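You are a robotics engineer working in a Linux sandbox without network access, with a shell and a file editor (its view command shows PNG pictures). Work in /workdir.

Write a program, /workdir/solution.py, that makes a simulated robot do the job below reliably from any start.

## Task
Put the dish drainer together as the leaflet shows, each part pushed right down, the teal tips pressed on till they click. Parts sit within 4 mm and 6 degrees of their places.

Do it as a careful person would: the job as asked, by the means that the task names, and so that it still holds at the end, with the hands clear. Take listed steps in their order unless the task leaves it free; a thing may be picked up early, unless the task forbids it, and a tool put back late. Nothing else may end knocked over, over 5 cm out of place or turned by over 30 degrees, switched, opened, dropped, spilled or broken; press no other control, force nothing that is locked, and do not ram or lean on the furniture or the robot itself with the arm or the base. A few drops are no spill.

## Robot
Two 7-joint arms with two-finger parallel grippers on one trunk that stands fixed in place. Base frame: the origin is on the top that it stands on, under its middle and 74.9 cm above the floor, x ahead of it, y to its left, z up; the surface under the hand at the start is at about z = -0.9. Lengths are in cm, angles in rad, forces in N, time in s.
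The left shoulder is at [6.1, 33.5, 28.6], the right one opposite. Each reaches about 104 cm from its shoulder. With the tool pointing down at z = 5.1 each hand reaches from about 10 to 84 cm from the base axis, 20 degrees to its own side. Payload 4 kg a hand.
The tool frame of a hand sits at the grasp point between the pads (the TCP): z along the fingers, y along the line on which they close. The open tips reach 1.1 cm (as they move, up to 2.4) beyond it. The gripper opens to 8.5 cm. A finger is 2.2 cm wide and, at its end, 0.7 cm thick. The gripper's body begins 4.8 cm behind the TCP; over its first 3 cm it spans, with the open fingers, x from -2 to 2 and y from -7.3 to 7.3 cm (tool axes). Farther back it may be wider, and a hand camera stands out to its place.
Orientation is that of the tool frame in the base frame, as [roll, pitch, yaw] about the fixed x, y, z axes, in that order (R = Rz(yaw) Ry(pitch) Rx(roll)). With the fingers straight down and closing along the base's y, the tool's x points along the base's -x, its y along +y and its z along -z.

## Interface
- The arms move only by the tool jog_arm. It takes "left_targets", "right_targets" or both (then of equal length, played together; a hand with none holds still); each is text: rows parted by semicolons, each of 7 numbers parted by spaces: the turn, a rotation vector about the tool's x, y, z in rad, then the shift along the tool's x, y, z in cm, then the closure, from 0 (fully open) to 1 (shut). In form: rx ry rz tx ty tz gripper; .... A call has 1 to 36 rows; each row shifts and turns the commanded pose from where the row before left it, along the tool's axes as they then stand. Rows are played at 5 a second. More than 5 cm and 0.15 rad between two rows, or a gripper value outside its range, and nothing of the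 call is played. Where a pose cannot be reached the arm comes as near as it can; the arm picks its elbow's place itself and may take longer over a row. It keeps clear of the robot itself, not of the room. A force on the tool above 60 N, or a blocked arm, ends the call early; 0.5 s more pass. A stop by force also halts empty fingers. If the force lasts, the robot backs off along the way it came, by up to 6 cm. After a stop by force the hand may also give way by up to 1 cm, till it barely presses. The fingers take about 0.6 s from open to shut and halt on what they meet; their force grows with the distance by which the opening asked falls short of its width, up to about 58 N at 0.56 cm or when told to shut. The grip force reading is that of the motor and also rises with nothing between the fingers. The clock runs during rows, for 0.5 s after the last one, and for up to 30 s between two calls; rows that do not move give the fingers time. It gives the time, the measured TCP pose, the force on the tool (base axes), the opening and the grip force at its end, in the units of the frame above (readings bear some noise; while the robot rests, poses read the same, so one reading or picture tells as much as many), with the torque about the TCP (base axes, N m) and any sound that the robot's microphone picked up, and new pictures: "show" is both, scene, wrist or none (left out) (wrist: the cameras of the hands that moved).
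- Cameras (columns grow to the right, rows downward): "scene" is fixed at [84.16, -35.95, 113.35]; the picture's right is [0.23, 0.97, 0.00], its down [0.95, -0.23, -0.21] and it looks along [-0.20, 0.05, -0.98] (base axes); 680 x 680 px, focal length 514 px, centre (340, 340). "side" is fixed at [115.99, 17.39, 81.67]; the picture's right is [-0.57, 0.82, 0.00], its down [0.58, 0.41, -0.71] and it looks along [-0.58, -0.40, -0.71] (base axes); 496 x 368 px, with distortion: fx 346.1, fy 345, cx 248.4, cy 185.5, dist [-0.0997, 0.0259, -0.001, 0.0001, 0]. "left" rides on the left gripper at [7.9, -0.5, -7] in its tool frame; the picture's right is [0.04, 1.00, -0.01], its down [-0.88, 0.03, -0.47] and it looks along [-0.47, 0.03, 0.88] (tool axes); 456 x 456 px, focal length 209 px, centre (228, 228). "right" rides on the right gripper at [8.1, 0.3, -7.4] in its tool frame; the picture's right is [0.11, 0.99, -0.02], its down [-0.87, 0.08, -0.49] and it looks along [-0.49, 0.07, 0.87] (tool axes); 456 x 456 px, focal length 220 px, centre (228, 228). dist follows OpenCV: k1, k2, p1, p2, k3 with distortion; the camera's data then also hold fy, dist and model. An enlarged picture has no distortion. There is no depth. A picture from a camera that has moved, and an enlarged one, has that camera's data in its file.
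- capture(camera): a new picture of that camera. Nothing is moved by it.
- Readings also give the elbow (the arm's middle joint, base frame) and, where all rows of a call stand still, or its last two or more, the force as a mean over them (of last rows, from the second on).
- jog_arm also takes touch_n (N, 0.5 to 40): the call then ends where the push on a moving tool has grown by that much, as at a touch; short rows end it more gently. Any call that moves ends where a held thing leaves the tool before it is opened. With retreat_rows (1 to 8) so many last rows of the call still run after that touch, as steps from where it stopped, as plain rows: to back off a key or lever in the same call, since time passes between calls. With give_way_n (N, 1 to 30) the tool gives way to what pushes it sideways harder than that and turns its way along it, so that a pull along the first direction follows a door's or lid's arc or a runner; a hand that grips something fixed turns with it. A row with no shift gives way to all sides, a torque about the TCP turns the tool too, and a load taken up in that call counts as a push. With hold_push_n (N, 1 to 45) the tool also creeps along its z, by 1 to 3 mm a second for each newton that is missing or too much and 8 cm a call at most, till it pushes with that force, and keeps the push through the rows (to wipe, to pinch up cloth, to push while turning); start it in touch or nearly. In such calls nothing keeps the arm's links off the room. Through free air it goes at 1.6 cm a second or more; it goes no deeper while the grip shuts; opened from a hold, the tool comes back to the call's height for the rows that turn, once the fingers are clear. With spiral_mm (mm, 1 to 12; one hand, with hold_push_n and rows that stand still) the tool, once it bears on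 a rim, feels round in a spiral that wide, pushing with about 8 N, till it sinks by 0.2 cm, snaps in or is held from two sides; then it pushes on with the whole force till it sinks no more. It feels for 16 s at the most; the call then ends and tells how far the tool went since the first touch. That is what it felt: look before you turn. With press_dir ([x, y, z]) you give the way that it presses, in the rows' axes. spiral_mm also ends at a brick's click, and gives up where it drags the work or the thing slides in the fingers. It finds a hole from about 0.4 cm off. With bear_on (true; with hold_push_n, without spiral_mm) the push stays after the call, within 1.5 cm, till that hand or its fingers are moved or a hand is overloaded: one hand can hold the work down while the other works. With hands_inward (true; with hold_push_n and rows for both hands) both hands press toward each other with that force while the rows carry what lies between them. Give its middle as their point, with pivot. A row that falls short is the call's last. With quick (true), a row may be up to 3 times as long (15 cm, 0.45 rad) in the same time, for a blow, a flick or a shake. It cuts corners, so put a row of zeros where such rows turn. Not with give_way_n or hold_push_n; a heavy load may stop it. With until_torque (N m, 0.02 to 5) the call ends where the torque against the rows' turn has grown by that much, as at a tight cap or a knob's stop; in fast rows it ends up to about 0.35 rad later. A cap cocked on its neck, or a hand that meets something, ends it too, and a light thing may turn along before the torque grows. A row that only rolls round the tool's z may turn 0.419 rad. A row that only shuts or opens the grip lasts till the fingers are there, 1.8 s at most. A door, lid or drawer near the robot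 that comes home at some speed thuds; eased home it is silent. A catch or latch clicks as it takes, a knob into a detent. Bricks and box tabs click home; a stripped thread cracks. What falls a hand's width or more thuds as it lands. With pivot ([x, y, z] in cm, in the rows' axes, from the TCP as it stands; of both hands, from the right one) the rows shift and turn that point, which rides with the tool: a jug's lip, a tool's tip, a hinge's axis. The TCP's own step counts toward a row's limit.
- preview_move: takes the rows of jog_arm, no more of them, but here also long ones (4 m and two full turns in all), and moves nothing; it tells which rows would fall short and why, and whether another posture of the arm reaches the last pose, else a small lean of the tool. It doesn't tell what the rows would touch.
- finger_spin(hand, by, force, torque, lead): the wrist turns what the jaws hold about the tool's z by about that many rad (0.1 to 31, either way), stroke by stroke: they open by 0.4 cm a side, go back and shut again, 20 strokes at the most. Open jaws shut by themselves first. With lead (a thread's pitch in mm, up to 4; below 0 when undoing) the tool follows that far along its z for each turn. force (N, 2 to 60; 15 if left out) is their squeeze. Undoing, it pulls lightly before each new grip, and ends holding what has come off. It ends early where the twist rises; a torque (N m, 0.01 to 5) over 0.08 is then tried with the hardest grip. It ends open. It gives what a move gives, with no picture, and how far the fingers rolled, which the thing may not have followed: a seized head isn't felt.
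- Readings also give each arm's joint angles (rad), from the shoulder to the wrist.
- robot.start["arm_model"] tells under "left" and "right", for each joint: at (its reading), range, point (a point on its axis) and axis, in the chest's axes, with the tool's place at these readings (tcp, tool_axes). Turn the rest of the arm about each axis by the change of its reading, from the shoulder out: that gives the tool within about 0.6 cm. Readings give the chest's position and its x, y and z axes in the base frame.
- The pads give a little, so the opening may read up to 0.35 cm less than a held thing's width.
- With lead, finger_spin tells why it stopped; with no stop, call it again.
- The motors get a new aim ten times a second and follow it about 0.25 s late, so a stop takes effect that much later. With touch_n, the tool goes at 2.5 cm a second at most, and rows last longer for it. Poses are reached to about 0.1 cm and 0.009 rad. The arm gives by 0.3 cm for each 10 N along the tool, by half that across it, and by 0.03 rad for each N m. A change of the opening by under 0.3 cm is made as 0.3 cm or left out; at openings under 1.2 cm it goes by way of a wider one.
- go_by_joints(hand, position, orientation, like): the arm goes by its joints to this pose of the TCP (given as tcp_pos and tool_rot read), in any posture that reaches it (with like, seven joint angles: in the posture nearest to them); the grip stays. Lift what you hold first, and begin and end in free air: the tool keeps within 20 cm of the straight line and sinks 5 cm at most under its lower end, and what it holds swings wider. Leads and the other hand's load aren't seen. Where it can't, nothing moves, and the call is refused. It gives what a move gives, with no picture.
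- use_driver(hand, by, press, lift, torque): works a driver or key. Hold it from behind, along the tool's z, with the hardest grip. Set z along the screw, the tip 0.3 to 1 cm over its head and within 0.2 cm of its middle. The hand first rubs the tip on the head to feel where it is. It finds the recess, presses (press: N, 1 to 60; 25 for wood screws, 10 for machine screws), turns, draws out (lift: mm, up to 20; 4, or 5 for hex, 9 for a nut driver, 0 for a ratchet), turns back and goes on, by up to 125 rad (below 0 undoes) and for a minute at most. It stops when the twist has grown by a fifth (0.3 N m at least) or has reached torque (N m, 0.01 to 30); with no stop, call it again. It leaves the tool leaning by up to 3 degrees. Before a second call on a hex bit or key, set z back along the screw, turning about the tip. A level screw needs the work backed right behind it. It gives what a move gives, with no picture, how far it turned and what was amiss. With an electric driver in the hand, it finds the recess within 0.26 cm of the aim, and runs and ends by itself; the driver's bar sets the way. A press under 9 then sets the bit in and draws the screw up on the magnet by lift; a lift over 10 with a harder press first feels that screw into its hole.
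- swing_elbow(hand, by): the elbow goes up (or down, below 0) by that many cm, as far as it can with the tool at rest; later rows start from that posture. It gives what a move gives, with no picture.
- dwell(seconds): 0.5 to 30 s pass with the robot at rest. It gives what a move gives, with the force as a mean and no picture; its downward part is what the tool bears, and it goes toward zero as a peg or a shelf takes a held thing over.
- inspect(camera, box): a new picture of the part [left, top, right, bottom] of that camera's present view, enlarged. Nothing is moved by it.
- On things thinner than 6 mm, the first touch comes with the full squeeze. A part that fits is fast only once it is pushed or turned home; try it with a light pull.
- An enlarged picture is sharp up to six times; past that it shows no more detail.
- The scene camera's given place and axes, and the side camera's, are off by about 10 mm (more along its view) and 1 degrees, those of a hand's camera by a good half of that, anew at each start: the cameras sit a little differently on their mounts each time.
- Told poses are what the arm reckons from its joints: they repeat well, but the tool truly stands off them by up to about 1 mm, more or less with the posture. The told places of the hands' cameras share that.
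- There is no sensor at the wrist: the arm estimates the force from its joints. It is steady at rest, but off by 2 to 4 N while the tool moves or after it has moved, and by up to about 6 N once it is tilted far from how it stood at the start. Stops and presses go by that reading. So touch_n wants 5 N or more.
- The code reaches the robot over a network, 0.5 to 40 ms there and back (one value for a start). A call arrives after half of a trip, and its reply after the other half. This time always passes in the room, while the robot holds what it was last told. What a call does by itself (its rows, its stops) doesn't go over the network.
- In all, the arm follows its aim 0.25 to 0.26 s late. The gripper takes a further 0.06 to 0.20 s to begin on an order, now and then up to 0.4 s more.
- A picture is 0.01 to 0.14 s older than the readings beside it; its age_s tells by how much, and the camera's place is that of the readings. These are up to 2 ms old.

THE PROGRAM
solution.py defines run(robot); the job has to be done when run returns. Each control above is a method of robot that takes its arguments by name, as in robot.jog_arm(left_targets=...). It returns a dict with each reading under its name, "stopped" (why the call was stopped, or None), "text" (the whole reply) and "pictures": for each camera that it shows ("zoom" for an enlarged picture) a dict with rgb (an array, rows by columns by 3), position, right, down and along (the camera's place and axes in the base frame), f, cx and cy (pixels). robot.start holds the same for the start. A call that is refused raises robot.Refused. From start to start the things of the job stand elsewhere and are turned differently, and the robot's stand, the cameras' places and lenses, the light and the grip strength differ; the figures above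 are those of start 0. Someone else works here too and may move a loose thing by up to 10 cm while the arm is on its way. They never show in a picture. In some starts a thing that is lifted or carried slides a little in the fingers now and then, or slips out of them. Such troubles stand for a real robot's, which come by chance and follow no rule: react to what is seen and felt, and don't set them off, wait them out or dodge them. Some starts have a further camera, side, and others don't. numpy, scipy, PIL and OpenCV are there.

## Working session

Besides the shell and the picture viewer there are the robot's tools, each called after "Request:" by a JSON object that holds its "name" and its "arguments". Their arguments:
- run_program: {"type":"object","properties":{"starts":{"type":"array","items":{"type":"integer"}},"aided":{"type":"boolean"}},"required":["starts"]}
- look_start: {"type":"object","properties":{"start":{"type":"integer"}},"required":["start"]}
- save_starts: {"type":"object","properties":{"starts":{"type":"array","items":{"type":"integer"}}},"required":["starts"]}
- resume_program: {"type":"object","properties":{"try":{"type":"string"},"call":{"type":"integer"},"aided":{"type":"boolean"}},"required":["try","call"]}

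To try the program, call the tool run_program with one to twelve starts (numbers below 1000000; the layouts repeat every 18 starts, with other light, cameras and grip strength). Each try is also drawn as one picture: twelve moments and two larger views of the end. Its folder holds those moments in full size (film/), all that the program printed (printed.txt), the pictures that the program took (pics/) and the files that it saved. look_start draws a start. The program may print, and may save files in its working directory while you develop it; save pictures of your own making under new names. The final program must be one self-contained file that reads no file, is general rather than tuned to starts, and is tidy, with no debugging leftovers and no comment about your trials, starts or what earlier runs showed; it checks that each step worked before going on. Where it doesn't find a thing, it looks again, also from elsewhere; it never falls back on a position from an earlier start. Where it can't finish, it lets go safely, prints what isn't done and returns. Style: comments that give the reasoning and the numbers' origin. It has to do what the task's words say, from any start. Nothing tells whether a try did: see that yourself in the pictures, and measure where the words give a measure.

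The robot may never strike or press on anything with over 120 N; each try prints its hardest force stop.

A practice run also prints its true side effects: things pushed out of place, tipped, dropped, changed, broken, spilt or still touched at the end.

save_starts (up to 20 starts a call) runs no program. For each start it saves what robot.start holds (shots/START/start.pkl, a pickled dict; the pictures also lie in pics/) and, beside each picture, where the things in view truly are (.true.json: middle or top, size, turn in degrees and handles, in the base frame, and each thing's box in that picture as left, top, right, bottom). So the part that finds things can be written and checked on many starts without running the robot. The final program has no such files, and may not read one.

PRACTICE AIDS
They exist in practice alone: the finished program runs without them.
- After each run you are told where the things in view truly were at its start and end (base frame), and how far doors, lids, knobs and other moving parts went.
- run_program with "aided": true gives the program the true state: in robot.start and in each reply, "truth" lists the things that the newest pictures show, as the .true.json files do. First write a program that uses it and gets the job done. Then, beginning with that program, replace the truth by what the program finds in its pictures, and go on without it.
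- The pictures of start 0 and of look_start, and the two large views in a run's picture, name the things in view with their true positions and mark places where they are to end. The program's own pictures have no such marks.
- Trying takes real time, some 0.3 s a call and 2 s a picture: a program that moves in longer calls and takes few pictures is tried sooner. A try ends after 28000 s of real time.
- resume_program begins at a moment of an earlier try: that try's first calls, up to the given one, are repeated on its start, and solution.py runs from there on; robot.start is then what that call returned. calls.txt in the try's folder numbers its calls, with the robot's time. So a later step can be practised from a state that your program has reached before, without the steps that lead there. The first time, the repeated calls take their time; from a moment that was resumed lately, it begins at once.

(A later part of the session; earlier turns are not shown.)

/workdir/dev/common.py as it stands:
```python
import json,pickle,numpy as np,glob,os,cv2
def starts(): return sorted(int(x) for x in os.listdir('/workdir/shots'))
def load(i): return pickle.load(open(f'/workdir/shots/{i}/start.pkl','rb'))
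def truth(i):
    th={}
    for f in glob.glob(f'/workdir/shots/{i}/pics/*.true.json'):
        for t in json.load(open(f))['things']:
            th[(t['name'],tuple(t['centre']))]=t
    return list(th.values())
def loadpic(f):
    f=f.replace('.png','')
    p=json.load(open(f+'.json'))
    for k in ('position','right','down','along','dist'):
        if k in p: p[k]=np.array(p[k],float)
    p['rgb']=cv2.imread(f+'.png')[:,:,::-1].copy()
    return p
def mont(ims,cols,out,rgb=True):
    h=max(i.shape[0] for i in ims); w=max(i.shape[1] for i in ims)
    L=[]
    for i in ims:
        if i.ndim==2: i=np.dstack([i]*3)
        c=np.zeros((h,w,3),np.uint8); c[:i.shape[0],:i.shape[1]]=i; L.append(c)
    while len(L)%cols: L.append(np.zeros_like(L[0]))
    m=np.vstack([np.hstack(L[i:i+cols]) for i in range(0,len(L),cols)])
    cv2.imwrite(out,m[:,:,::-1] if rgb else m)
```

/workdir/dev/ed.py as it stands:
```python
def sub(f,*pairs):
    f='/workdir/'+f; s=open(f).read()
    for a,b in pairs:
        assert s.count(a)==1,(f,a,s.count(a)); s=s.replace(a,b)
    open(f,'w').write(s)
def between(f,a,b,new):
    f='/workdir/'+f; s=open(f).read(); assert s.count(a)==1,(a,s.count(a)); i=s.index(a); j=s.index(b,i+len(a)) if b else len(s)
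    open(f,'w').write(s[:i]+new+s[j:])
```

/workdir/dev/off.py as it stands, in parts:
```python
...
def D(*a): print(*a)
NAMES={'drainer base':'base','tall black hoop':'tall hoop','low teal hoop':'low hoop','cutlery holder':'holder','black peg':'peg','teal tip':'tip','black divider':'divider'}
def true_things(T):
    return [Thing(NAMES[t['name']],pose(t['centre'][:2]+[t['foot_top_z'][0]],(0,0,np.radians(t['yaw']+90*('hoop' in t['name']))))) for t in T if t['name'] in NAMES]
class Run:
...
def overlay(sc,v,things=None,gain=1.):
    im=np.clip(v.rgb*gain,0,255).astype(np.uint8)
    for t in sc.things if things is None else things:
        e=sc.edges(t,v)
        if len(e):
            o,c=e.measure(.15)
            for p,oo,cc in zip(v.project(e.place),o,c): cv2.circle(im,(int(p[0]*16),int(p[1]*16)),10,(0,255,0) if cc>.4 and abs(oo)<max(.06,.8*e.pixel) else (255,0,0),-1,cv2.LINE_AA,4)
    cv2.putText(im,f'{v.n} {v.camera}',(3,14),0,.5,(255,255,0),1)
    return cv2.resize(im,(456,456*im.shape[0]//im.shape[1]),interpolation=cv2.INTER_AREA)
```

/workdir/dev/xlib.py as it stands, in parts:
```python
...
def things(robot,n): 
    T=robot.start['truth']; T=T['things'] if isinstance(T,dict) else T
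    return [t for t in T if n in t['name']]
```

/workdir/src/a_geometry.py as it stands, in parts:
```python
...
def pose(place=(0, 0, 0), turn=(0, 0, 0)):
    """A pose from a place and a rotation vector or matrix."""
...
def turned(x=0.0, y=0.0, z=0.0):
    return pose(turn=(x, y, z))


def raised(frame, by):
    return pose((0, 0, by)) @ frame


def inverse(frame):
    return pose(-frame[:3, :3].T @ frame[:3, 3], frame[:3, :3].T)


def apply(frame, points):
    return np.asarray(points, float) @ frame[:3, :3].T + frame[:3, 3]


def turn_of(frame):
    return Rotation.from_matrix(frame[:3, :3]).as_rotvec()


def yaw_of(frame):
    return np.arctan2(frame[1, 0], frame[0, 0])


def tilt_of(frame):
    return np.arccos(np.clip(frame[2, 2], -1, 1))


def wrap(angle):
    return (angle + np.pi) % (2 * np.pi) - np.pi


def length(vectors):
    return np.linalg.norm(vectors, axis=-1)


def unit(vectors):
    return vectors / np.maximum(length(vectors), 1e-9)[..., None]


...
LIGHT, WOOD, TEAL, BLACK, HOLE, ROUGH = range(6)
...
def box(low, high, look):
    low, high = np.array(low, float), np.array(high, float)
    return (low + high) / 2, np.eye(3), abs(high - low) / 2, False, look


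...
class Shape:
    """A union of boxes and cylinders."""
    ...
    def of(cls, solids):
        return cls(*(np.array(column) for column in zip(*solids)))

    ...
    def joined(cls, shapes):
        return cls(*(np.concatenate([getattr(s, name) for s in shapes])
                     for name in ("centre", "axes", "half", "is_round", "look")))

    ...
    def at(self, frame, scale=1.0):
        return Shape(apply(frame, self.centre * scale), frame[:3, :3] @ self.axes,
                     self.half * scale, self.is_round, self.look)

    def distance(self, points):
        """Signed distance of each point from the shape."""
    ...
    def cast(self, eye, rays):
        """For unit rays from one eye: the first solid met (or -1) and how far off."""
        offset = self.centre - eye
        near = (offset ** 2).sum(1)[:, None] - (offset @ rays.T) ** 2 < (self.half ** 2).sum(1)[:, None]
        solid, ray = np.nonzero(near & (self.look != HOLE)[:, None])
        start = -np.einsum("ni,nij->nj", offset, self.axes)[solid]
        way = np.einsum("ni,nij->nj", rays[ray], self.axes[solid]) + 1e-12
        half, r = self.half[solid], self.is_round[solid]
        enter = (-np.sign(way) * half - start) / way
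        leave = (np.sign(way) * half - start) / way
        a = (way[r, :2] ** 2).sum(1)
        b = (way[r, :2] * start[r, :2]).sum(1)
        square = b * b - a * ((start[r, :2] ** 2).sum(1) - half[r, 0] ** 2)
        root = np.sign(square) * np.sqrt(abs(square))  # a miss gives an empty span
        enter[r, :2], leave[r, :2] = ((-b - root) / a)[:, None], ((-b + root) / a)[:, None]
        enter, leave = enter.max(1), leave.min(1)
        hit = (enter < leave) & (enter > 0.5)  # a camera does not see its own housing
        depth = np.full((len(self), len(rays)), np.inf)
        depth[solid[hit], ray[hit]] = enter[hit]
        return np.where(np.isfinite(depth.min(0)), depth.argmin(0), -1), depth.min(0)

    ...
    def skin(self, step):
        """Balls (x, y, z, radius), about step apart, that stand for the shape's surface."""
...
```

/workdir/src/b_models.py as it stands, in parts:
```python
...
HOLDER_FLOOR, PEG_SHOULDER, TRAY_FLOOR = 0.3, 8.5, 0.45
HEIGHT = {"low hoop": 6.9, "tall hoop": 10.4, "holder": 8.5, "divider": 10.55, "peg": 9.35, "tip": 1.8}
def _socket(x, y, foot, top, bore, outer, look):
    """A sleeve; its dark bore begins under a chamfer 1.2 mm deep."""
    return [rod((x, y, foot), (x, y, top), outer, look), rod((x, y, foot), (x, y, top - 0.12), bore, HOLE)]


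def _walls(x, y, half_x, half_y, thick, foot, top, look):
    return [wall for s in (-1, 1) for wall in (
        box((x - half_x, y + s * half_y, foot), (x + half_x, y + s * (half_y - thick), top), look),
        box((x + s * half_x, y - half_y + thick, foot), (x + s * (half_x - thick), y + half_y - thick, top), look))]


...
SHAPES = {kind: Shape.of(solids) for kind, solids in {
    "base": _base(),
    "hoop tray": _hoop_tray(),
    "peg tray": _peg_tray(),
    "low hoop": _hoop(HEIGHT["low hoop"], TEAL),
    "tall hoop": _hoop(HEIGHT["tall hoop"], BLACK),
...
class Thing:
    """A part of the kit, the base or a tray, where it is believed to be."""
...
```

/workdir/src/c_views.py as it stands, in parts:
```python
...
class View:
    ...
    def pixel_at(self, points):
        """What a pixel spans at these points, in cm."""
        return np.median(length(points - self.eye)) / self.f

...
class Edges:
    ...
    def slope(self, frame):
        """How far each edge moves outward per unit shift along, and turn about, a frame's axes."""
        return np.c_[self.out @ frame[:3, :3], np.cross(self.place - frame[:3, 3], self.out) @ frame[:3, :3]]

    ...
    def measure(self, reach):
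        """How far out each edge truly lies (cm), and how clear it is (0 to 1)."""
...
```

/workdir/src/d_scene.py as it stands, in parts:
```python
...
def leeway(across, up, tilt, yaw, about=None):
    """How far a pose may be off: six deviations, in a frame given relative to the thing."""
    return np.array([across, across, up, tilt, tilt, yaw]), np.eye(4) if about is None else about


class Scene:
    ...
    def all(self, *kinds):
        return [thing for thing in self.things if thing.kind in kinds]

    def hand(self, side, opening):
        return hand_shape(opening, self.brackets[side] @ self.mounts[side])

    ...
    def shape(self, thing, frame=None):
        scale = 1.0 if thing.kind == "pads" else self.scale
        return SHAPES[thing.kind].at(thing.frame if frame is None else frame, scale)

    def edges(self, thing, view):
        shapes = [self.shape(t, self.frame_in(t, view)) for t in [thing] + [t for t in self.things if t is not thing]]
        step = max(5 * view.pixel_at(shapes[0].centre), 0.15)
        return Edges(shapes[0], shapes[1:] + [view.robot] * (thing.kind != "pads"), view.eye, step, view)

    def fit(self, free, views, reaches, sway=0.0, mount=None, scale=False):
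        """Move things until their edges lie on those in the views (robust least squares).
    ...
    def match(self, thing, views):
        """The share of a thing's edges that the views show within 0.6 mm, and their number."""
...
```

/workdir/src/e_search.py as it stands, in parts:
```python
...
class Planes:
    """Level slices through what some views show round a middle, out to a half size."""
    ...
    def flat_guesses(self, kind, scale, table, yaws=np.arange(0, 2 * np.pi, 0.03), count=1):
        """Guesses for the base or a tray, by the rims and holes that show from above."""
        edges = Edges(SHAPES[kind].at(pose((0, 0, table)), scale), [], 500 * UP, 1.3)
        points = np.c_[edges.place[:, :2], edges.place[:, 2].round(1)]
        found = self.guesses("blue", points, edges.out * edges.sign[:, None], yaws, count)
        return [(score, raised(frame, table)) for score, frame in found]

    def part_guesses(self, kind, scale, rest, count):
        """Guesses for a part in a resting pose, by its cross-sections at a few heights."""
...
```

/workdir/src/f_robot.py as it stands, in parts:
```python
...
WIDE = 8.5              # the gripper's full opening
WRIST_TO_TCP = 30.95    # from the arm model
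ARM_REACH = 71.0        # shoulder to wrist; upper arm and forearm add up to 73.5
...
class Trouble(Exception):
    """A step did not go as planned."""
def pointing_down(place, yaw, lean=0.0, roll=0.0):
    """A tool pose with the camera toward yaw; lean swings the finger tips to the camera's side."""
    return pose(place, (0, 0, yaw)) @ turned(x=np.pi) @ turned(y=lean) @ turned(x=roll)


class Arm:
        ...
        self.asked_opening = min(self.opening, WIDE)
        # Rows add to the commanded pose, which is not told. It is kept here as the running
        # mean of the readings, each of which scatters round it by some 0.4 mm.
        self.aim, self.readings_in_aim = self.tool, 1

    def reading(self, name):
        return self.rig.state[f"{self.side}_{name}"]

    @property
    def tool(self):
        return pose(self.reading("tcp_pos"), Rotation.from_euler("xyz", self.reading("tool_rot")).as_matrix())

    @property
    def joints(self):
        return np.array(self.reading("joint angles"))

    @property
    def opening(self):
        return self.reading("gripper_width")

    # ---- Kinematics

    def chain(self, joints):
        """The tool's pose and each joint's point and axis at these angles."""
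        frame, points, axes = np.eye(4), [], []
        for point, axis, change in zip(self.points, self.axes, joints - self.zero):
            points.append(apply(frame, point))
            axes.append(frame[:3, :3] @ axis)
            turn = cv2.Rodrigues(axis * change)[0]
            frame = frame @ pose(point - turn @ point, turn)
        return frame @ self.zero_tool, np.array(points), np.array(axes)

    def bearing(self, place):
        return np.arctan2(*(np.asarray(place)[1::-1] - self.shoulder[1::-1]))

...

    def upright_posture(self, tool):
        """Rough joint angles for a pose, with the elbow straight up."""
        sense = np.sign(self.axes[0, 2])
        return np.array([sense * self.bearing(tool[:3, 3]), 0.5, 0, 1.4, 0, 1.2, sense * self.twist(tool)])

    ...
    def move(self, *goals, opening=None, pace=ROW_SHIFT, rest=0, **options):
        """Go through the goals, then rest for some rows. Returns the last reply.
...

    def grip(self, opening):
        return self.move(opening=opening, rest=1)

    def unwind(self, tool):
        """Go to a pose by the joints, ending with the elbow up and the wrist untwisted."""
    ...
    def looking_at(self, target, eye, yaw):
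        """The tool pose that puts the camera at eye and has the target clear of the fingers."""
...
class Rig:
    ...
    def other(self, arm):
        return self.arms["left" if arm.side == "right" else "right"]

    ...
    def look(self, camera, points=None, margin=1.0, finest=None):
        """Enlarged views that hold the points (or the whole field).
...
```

View /tmp/m.png

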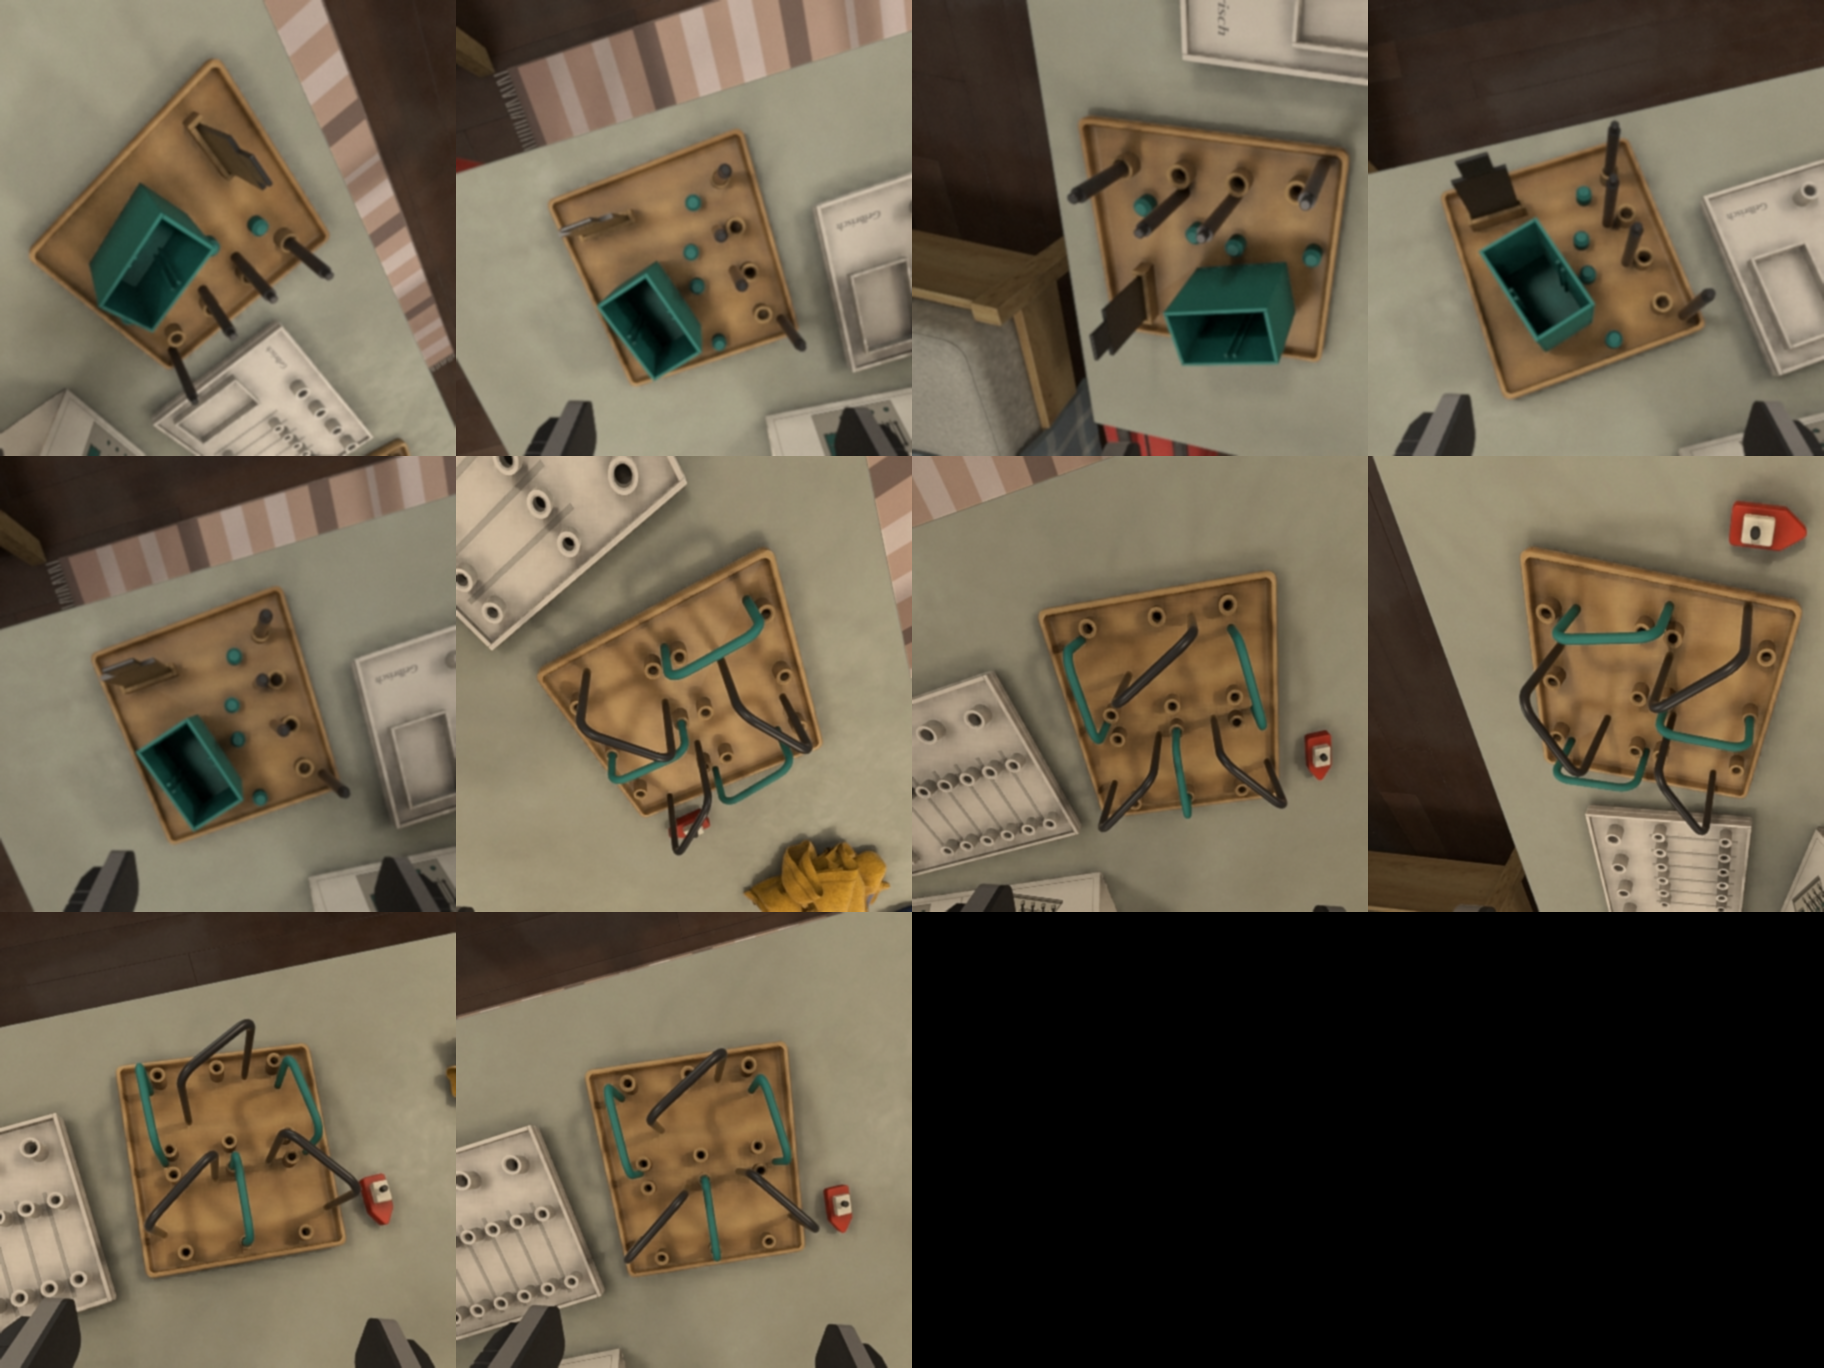

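```bash
cd /workdir && cat > src/g_survey.py <<'EOF'


# --------------------------------------------------------------------------
# Surveying the table with the hand cameras.
# --------------------------------------------------------------------------

KIT = {"holder": 1, "tall hoop": 3, "low hoop": 3, "divider": 1, "peg": 4, "tip": 4}    # most telling first
OVER_LEAFLET = 32.0     # a TCP height that clears the standing leaflet (26 cm) and all else
OVER_KIT = 13.0         # the height above the table that clears all parts, loose or fitted

FROM_AFAR = [1.5, 1.2, 1.0, 0.8, 0.6, 0.4, 0.3, 0.2, 0.1, 0.08]     # edge search ranges, round by round
FROM_GUESS = [0.6, 0.5, 0.4, 0.3, 0.2, 0.1]
FROM_NEAR = [0.3, 0.2, 0.12, 0.08]
MOUNT_ERROR = np.repeat([0.8, 0.012], 3)    # the hand cameras' stated error; the fixed ones have twice that
FOUND = 0.5                                 # the share of its edges that a thing has to show

# Camera stations round a target: cm outward, cm to the left, twist of the hand, height.
# Calibration needs both twists to tell the mount from the base's place, and several heights for the scale.
CALIBRATION_STATIONS = [(-8, 0, 0.0, 50), (2, 0, -1.3, 36), (16, 0, 0.0, 40), (2, 0, 1.3, 36), (6, 0, 0.0, 25)]
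SEARCH_STATIONS = [(0, 24, 0.8, 41), (20, 0, 0.0, 41), (0, -24, -0.8, 41), (-14, 0, 0.0, 43), (0, 0, 0.0, 41)]


def rest_poses(kind, scale, upright_only=False):
    """The ways in which a part can stand or lie on a level surface at z = 0."""
    turns = [turned()]
    if not upright_only:
        turns += [turned(x=np.pi / 2)] + [turned(x=np.pi)] * (kind in ("holder", "tip"))
        turns += [turned(y=np.pi / 2)] * (kind == "holder")
    poses = []
    for turn in turns:
        centred = turn @ pose((0, 0, -HEIGHT[kind] * scale / 2))
        balls = SHAPES[kind].at(centred, scale).skin(0.5)
        poses.append(raised(centred, -(balls[:, 2] - balls[:, 3]).min()))
    return poses


class Survey:
    def __init__(self, rig):
        self.rig, self.scene = rig, rig.scene

    # ---- Getting about

    @staticmethod
    def home(arm):
        """Out to the arm's own side, clear of the work and of the other arm."""
        side = np.sign(arm.shoulder[1])
        return pointing_down(arm.shoulder + [28, side * 26, 11], side * 0.75)

    def park(self, arm):
        if length(arm.aim[:3, 3] - self.home(arm)[:3, 3]) > 2:
            arm.travel(self.home(arm), OVER_LEAFLET)
        if abs(wrap(arm.joints[[2, 4]])).max() > 0.4:
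            arm.unwind(self.home(arm))

    def views_from(self, arm, stations, points, finest):
        """Look at some points from stations round them."""
        self.park(self.rig.other(arm))
        target, views = (points.min(0) + points.max(0)) / 2, []
        for outward, left, twist, height in stations:
            eye = np.append(target[:2], height) + apply(turned(z=arm.bearing(target)), [outward, left, 0])
            for _ in range(3):
                tool = arm.within_reach(arm.looking_at(target, eye, arm.bearing(eye) + twist))
                eye = apply(tool, self.scene.brackets[arm.side][:3, 3])
            over_target = max(length(end[:2, 3] - target[:2]) for end in (arm.aim, tool)) < 12
            arm.travel(tool, 0 if over_target else OVER_LEAFLET, opening=WIDE)
            views += self.rig.look(arm.side, points, 2.0, finest)
        return views

    # ---- The base, the cameras and the trays

    def begin(self):
        """Find the base, calibrate all cameras on it, then find the trays and what stands on them."""
        rig, scene = self.rig, self.scene
        for arm in rig.arms.values():
            arm.move(arm.within_reach(raised(arm.aim, 42 - arm.aim[2, 3])), opening=WIDE)
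        lookouts = {side: [] for side in rig.arms}
        for ahead, aside in ((45, 22), (52, 35), (35, 16)):
            for side, arm in rig.arms.items():
                arm.unwind(pointing_down((ahead, aside * np.sign(arm.shoulder[1]), 44), 0, 0.3))
            latest = {side: rig.look(side, finest=0.13) for side in rig.arms}
            for side in rig.arms:
                lookouts[side] += latest[side]
            if self.find_base(latest):
                break
        else:
            raise Trouble("the drainer's base was not found")
        self.calibrate()
        for kind in ("hoop tray", "peg tray"):
            self.find_tray(kind, lookouts.values())
        for tray in scene.all("peg tray") + scene.all("hoop tray"):
            kinds = [kind for kind in KIT if ("hoop" in kind) == ("hoop" in tray.kind)]
            self.search(tray.frame[:3, 3], 14, kinds, upright_only=True)

    def find_base(self, lookouts):
        """Seek the base in each camera's views by itself, as the cameras do not yet agree."""
        guesses = []
        for views in lookouts.values():
            planes = Planes(views, (52, 0), np.array([36, 56]))
            guesses += [(*planes.flat_guesses("base", scale, -0.5)[0], scale, views)
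                        for scale in np.arange(0.88, 1.12, 0.03)]
        for score, frame, self.scene.scale, views in sorted(guesses, key=lambda guess: -guess[0])[:3]:
            base = Thing("base", frame)
            share, _ = self.scene.fit({base: leeway(1, 0.3, 0.02, 0.05)}, views, FROM_GUESS, scale=True)[base]
            D("base guess", round(score, 2), round(share, 2), self.scene.scale, frame[:3, 3], yaw_of(frame))
            if share > FOUND:
                base.frame = pose(base.frame[:3, 3], (0, 0, yaw_of(base.frame)))
                self.scene.things.append(base)
                return True
        return False

    def calibrate(self):
        """Find how each camera truly sits, and the kit's scale, from views of the level base."""
        rig, scene, base = self.rig, self.scene, self.scene.base
        for arm in rig.arms.values():
            views = self.views_from(arm, CALIBRATION_STATIONS, scene.balls([base], 5)[:, :3], 0.06)
            mount = arm.side, MOUNT_ERROR
            scene.fit({base: leeway(1, 1, 1e-4, 0.03)}, views, FROM_AFAR, 0.03, mount, scale=True)
            D("CAL0", scene.scale * 30, base.frame[:3, 3], scene.mounts[arm.side][:3, 3], turn_of(scene.mounts[arm.side]))
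            # The finger tips in the picture tie the camera to the place that matters most.
            pads = Thing("pads", np.eye(4))
            pads.hand = arm.side
            views += rig.look(arm.side, SHAPES["pads"].at(arm.tool).skin(2)[:, :3])
            result = scene.fit({base: leeway(1, 1, 1e-4, 0.03), pads: None}, views, FROM_NEAR, 0.03, mount, scale=True)
            D("CAL1", scene.scale * 30, base.frame[:3, 3], scene.mounts[arm.side][:3, 3], turn_of(scene.mounts[arm.side]), list(result.values()))
            if result[base][0] < FOUND:
                raise Trouble(f"the {arm.side} camera could not be calibrated")
            self.park(arm)
        for camera in list(rig.fixed_cameras):
            views = rig.look(camera, scene.balls([base], 5)[:, :3], 6)
            if not views or not self.calibrate_fixed(camera, views):
                rig.fixed_cameras.remove(camera)

    def calibrate_fixed(self, camera, views):
        """Turn a fixed camera so that the base it sees falls on the known one, then refine."""
        scene, base = self.scene, self.scene.base
        _, seen = Planes(views, base.frame[:3, 3], 26).flat_guesses(
            "base", scene.scale, scene.table, yaw_of(base.frame) + np.arange(-0.06, 0.07, 0.02))[0]
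        true_ray, seen_ray = unit(apply(inverse(views[0].frame), [base.frame[:3, 3], seen[:3, 3]]))
        scene.mounts[camera] = turned(*np.cross(seen_ray, true_ray))
        share, count = scene.fit({base: None}, views, FROM_AFAR[2:], mount=(camera, 2 * MOUNT_ERROR))[base]
        D("CAL", camera, round(share, 2), count, scene.mounts[camera][:3, 3], turn_of(scene.mounts[camera]))
        return share > FOUND

    def find_tray(self, kind, lookouts):
        """A tray only tells where to look first and what is in the fingers' way."""
        guesses = [(*guess, views) for views in lookouts for guess in
                   Planes(views, views[0].eye, 52).flat_guesses(kind, self.scene.scale, self.scene.table, count=2)]
        for score, frame, views in sorted(guesses, key=lambda guess: -guess[0]):
            if self.confirm(Thing(kind, frame), views, leeway(1, 0.01, 1e-4, 0.05)):
                return

    # ---- The parts

    def confirm(self, thing, views, freedom):
        """Add a guessed thing to the scene if it has room there and its edges fit the views."""
        if self.scene.overlap(thing) > 0.5:
            return False
        share, count = self.scene.fit({thing: freedom}, views, FROM_GUESS)[thing]
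        D("  confirm", thing.kind, round(share, 2), count, thing.frame[:3, 3], "tilt %.2f yaw %.2f overlap %.2f" % (tilt_of(thing.frame), yaw_of(thing.frame), self.scene.overlap(thing)))
        if share < FOUND or count < 20 or self.scene.overlap(thing) > 0.25:
            return False
        self.scene.things.append(thing)
        return True

    def missing(self, kind):
        return KIT[kind] - len(self.scene.all(kind))

    def search(self, middle, half, kinds, upright_only=False):
        """Look at a square of the table from five sides, for the missing parts of these kinds."""
        arm = min(self.rig.arms.values(), key=lambda arm: length(middle - arm.shoulder))
        corners = np.array(list(itertools.product((-half, half), (-half, half), (0, 8))))
        corners = np.append(middle[:2], self.scene.table) + apply(turned(z=arm.bearing(middle)), corners)
        views = self.views_from(arm, SEARCH_STATIONS, corners, 0.07)
        self.find_parts(views, middle, half, kinds, upright_only)

    def find_parts(self, views, middle, half, kinds, upright_only):
        scene, planes = self.scene, Planes(views, middle, half + 4)
        for tray in scene.all("hoop tray", "peg tray"):
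            if length(tray.frame[:2, 3] - middle[:2]) < half:
                scene.fit({tray: leeway(0.5, 0.02, 1e-4, 0.03)}, views, FROM_GUESS)
        floor = scene.table + TRAY_FLOOR * scene.scale
        for kind in filter(self.missing, kinds):
            guesses = [guess for rest in rest_poses(kind, scene.scale, upright_only)
                       for guess in planes.part_guesses(kind, scene.scale, raised(rest, floor), 40)]
            for score, frame in sorted(guesses, key=lambda guess: -guess[0]):
                if self.missing(kind) and score > 0.15:
                    D(" guess", kind, round(score, 2))
                    self.confirm(Thing(kind, frame), views, leeway(0.5, 0.05, 0.04, 0.2))
EOF
cd dev && python3 - <<'EOF'
from ed import *
sub('src/d_scene.py',('''    def hand(self, side, opening):''','''    @property
    def base(self):
        return self.all("base")[0]

    @property
    def table(self):
        return self.base.frame[2, 3]

    def balls(self, things, step):
        return np.concatenate([np.zeros((0, 4))] + [self.shape(thing).skin(step) for thing in things])

    def overlap(self, thing):
        """The share of a thing that would lie in other things."""
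        others = Shape.joined([self.shape(t) for t in self.things if t is not thing and not t.hand])
        balls = self.balls([thing], 1.0)
        return np.mean(others.distance(balls[:, :3]) < 0.7 * balls[:, 3])

    def hand(self, side, opening):'''))
sub('src/f_robot.py',('''    def upright_posture(self''','''    def within_reach(self, tool):
        """The pose, shifted level toward or away from the shoulder if the arm needs that."""
        wrist = apply(tool, [0, 0, -WRIST_TO_TCP]) - self.shoulder
        radius = length(wrist[:2])
        wanted = np.clip(radius, 24, np.sqrt((ARM_REACH - 0.1) ** 2 - wrist[2] ** 2))
        return pose(wrist * [1, 1, 0] * (wanted / radius - 1)) @ tool

    def upright_posture(self'''),
('''    def grip(self, opening):''','''    def travel(self, goal, height, **settings):
        """Go up to a height if below it, across, and down to the goal."""
        lifted = [self.within_reach(raised(end, height - end[2, 3])) for end in (self.aim, goal) if end[2, 3] < height]
        return self.move(*lifted, goal, rest=1, **settings)

    def grip(self, opening):'''))
sub('dev/off.py',('.8*e.pixel)','.8*v.pixel_at(e.place))'))
EOF
cat > t3.py <<'EOF'
from off import *
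for name in ('007_start0','007_start26'):
  r=Run(name); sc=r.scene; TT=true_things(r.T); B0=TT[0].frame.copy(); s0=r.T[0]['size'][0]/30
  sc.things=TT[:1]; base=TT[0]
  class R: scene=sc
  S=Survey(R)
  for side,L,V,W in(('left',r.views(3,7),r.views(25,43),r.views(46,56)),('right',r.views(8,12),r.views(58,76),r.views(79,90))):
    base.frame=B0.copy(); sc.scale=s0*1.002
    sc.fit({base:leeway(1,1,.0001,.03)},V,FROM_AFAR,sway=.03,mount=(side,MOUNT_ERROR))
    k='peg tray' if side=='left' else 'hoop tray'
    t=time.time(); S.find_tray(k,[L]); tray=sc.all(k)[0]; print(time.time()-t)
    S.find_parts(W,tray.frame[:3,3],14,[kind for kind in KIT if ("hoop" in kind) == ("hoop" in tray.kind)],True); print(time.time()-t)
    mont([overlay(sc,v) for v in W[:4]],4,f'/tmp/{name}{side}.png')
  for t in sc.things[1:]:
    d=[(t.frame-u.frame)[:3,3] for u in TT if u.kind==t.kind]
    if d: print(t.kind,min(d,key=length).round(2),end='; ')
EOF
python3 t3.py 2>&1 | awk '/ guess/{g=$0;next}{print g,$0;g=""}' | cut -c1-700
```

```text
   confirm peg tray 0.46 437 [65.528  3.703 -0.737] tilt 0.00 yaw 1.45 overlap 0.00
   confirm peg tray 0.25 399 [60.561  4.334 -0.732] tilt 0.00 yaw 1.45 overlap 0.00
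 Traceback (most recent call last):
   File "/workdir/dev/t3.py", line 11, in <module>
     t=time.time(); S.find_tray(k,[L]); tray=sc.all(k)[0]; print(time.time()-t)
                                             ~~~~~~~~~^^^
 IndexError: list index out of range
```

```bash
cd /workdir/dev && cat > dims2.py <<'EOF'
from off import *
import off
def tray(p,kind):
    hx,hy=(p['hx'],p['hy'])
    s=[box((-hx, -hy, 0), (hx, hy, .45), WOOD),*off._walls(0, 0, hx, hy, p['th'], .45, p['top'], WOOD)]
    if kind=='hoop tray':
        s+=[q for x in (-p['sx'],0,p['sx']) for y in (-p['sy']-4,-p['sy']+4,p['sy']-4,p['sy']+4) for q in off._socket(x,y,.45,p['st'],p['bore'],p['out'],WOOD)]
    else:
        s+=off._walls(p['dx'],p['dy'],p['dhx'],p['dhy'],p['dth'],.45,p['dt'],WOOD)
        s+=[q for y in (-1.5,-.5,.5,1.5) for q in off._socket(p['sx'],y*p['sp']+p['sy'],.45,p['st'],p['bore'],p['out'],WOOD)]
    return Shape.of(s)
P={'hoop tray':dict(hx=10.5,hy=11.15,th=.5,top=1.4,sx=6.2,sy=5.3,st=2.2,bore=.45,out=.8),
   'peg tray':dict(hx=10.65,hy=11.25,th=.5,top=1.4,sx=-7.1,sy=0,sp=5,st=2.4,bore=.65,out=1.,dx=5.4,dy=-7,dhx=3.1,dhy=.6,dth=.3,dt=2.8)}
data={k:[] for k in P}
for name in ('007_start0','007_start26'):
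  for side in ('left','right'):
    r=Run(name); sc=r.scene; TT=true_things(r.T); s0=r.T[0]['size'][0]/30
    V,W=(r.views(25,43),r.views(46,56)) if side=='left' else (r.views(58,76),r.views(79,90))
    sc.things=TT; base=TT[0]; sc.scale=s0
    sc.fit({base:leeway(1,1,.0001,.03)},V,FROM_AFAR,sway=.03,mount=(side,MOUNT_ERROR))
    k='peg tray' if side=='left' else 'hoop tray'
    C=np.mean([t.frame[:3,3] for t in TT[1:] if ('hoop' in t.kind)==(side=='right')],0)
    t=Thing(k,Planes(W,C,18).flat_guesses(k,sc.scale,sc.table)[0][1]); sc.things.append(t)
    print(sc.fit({t:leeway(1,.01,1e-4,.05)},W,FROM_GUESS)[t]); data[k].append((sc,t,W))
for k,p in P.items():
    names=list(p); n=len(names)
    for reach in (.5,.5,.4,.4,.3,.3,.2,.2,.15,.15):
        SHAPES[k]=tray(p,k); A=np.eye(n+12)*30; b=np.zeros(n+12)
        for j in (2,3,4,8,9,10): A[n+j,n+j]=1e12
        for di,(sc,t,W) in enumerate(data[k]):
            S0=sc.shape(t); SS=[tray({**p,q:p[q]+.01},k).at(t.frame,sc.scale) for q in names]
            for v in W:
                e=sc.edges(t,v); m,c=e.measure(reach); w=c/(1+(m/(.3*reach+.03))**2)/.05**2/10
                loc=np.einsum('ni,nij->nj',e.place-S0.centre[e.solid],S0.axes[e.solid])/S0.half[e.solid]
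                J=np.zeros((len(e),n+12))
                for i,S in enumerate(SS):
                    J[:,i]=((np.einsum('nj,nij->ni',loc*S.half[e.solid],S.axes[e.solid])+S.centre[e.solid]-e.place)*e.out).sum(1)/.01
                J[:,n+6*di:n+6*di+6]=e.slope(t.frame)
                A+=J.T@(J*w[:,None]); b+=J.T@(m*w)
        x=np.linalg.solve(A,b)
        for i,q in enumerate(names): p[q]+=x[i]
        for di,(sc,t,W) in enumerate(data[k]): t.frame=t.frame@pose(*x[n+6*di:n+6*di+6].reshape(2,3))
    print(k,{a:round(float(b),2) for a,b in p.items()},[sc.match(t,W) for sc,t,W in data[k]])
mont([overlay(sc,v,[t]) for k in P for sc,t,W in data[k] for v in (W[0],W[3])],4,'/tmp/m.png')
EOF
python3 dims2.py
```

```text
(0.39172749391727496, 2055)
(0.36428872942169693, 2369)
(0.3698936765528819, 1787)
(0.40922811556705474, 2319)
hoop tray {'hx': 10.14, 'hy': 10.89, 'th': 0.0, 'top': 1.4, 'sx': 6.22, 'sy': 5.32, 'st': 2.2, 'bore': 0.38, 'out': 0.8} [(0.789103690685413, 2276), (0.7557875624148888, 2203)]
peg tray {'hx': 10.17, 'hy': 10.9, 'th': -0.0, 'top': 1.34, 'sx': -7.05, 'sy': 0.04, 'sp': 5.02, 'st': 2.1, 'bore': 0.62, 'out': 1.03, 'dx': 5.52, 'dy': -7.0, 'dhx': 3.05, 'dhy': 0.66, 'dth': 0.43, 'dt': 2.31} [(0.7643923240938166, 1876), (0.7375231053604436, 1623)]
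```

View /tmp/m.png

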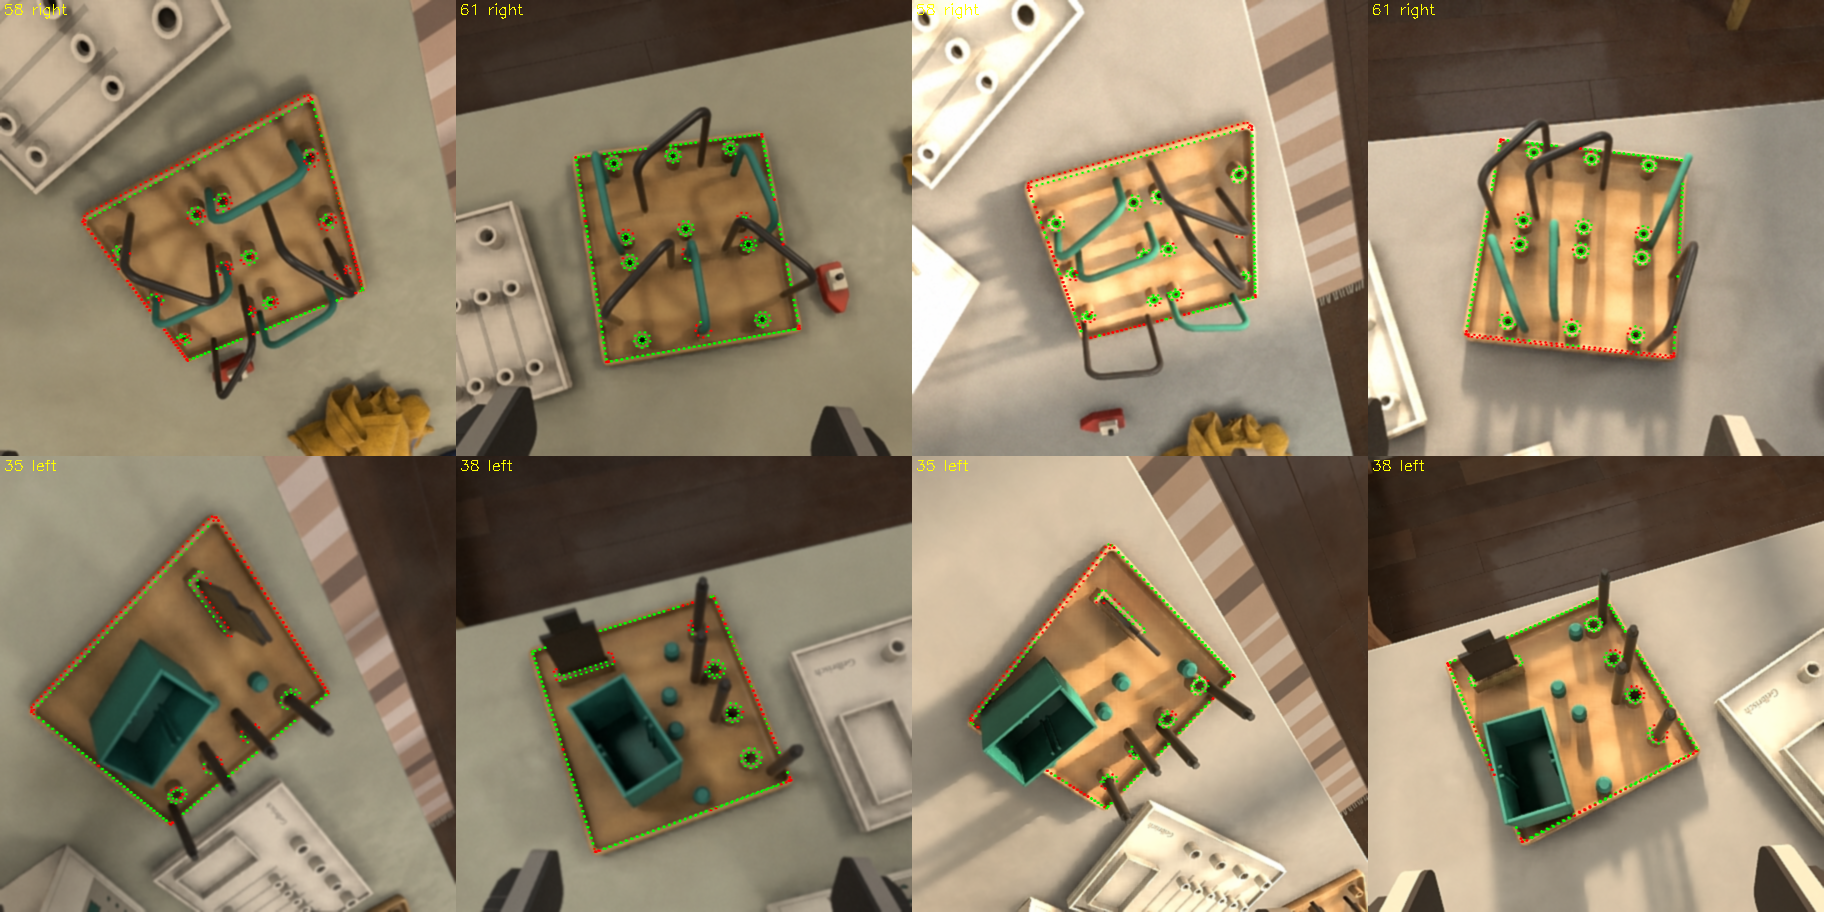

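```bash
cd /workdir/dev && python3 - <<'EOF'
from ed import *
sub('dev/dims2.py',("box((-hx, -hy, 0), (hx, hy, .45), WOOD),*off._walls(0, 0, hx, hy, p['th'], .45,","box((-hx+.2, -hy+.2, 0), (hx-.2, hy-.2, .45), WOOD),*off._walls(0, 0, hx, hy, p['th'], 0,"),("hx=10.5,hy=11.15","hx=10.65,hy=11.4"),("hx=10.65,hy=11.25","hx=10.65,hy=11.4"),("(.5,.5,.4,.4,.3,.3,.2,.2,.15,.15)","(.3,.3,.3,.2,.2,.15,.15)"),("dt=2.8","dt=2.3"),("st=2.4","st=2.1"),("dx=5.4","dx=5.5"),("    C=np.mean","    SHAPES[k]=tray(P[k],k)\n    C=np.mean"))
EOF
python3 dims2.py
```

```text
(0.5328787140769605, 2053)
(0.6228215767634855, 2410)
(0.49829931972789115, 1764)
(0.5116872078198045, 2353)
hoop tray {'hx': 10.6, 'hy': 11.38, 'th': 0.5, 'top': 1.48, 'sx': 6.22, 'sy': 5.32, 'st': 2.23, 'bore': 0.38, 'out': 0.8} [(0.6551724137931034, 2407), (0.6059322033898306, 2360)]
peg tray {'hx': 10.59, 'hy': 11.35, 'th': 0.45, 'top': 1.37, 'sx': -7.03, 'sy': 0.04, 'sp': 5.03, 'st': 2.11, 'bore': 0.62, 'out': 1.03, 'dx': 5.53, 'dy': -7.01, 'dhx': 3.05, 'dhy': 0.67, 'dth': 0.42, 'dt': 2.34} [(0.6175318315377081, 2042), (0.5558086560364465, 1756)]
```

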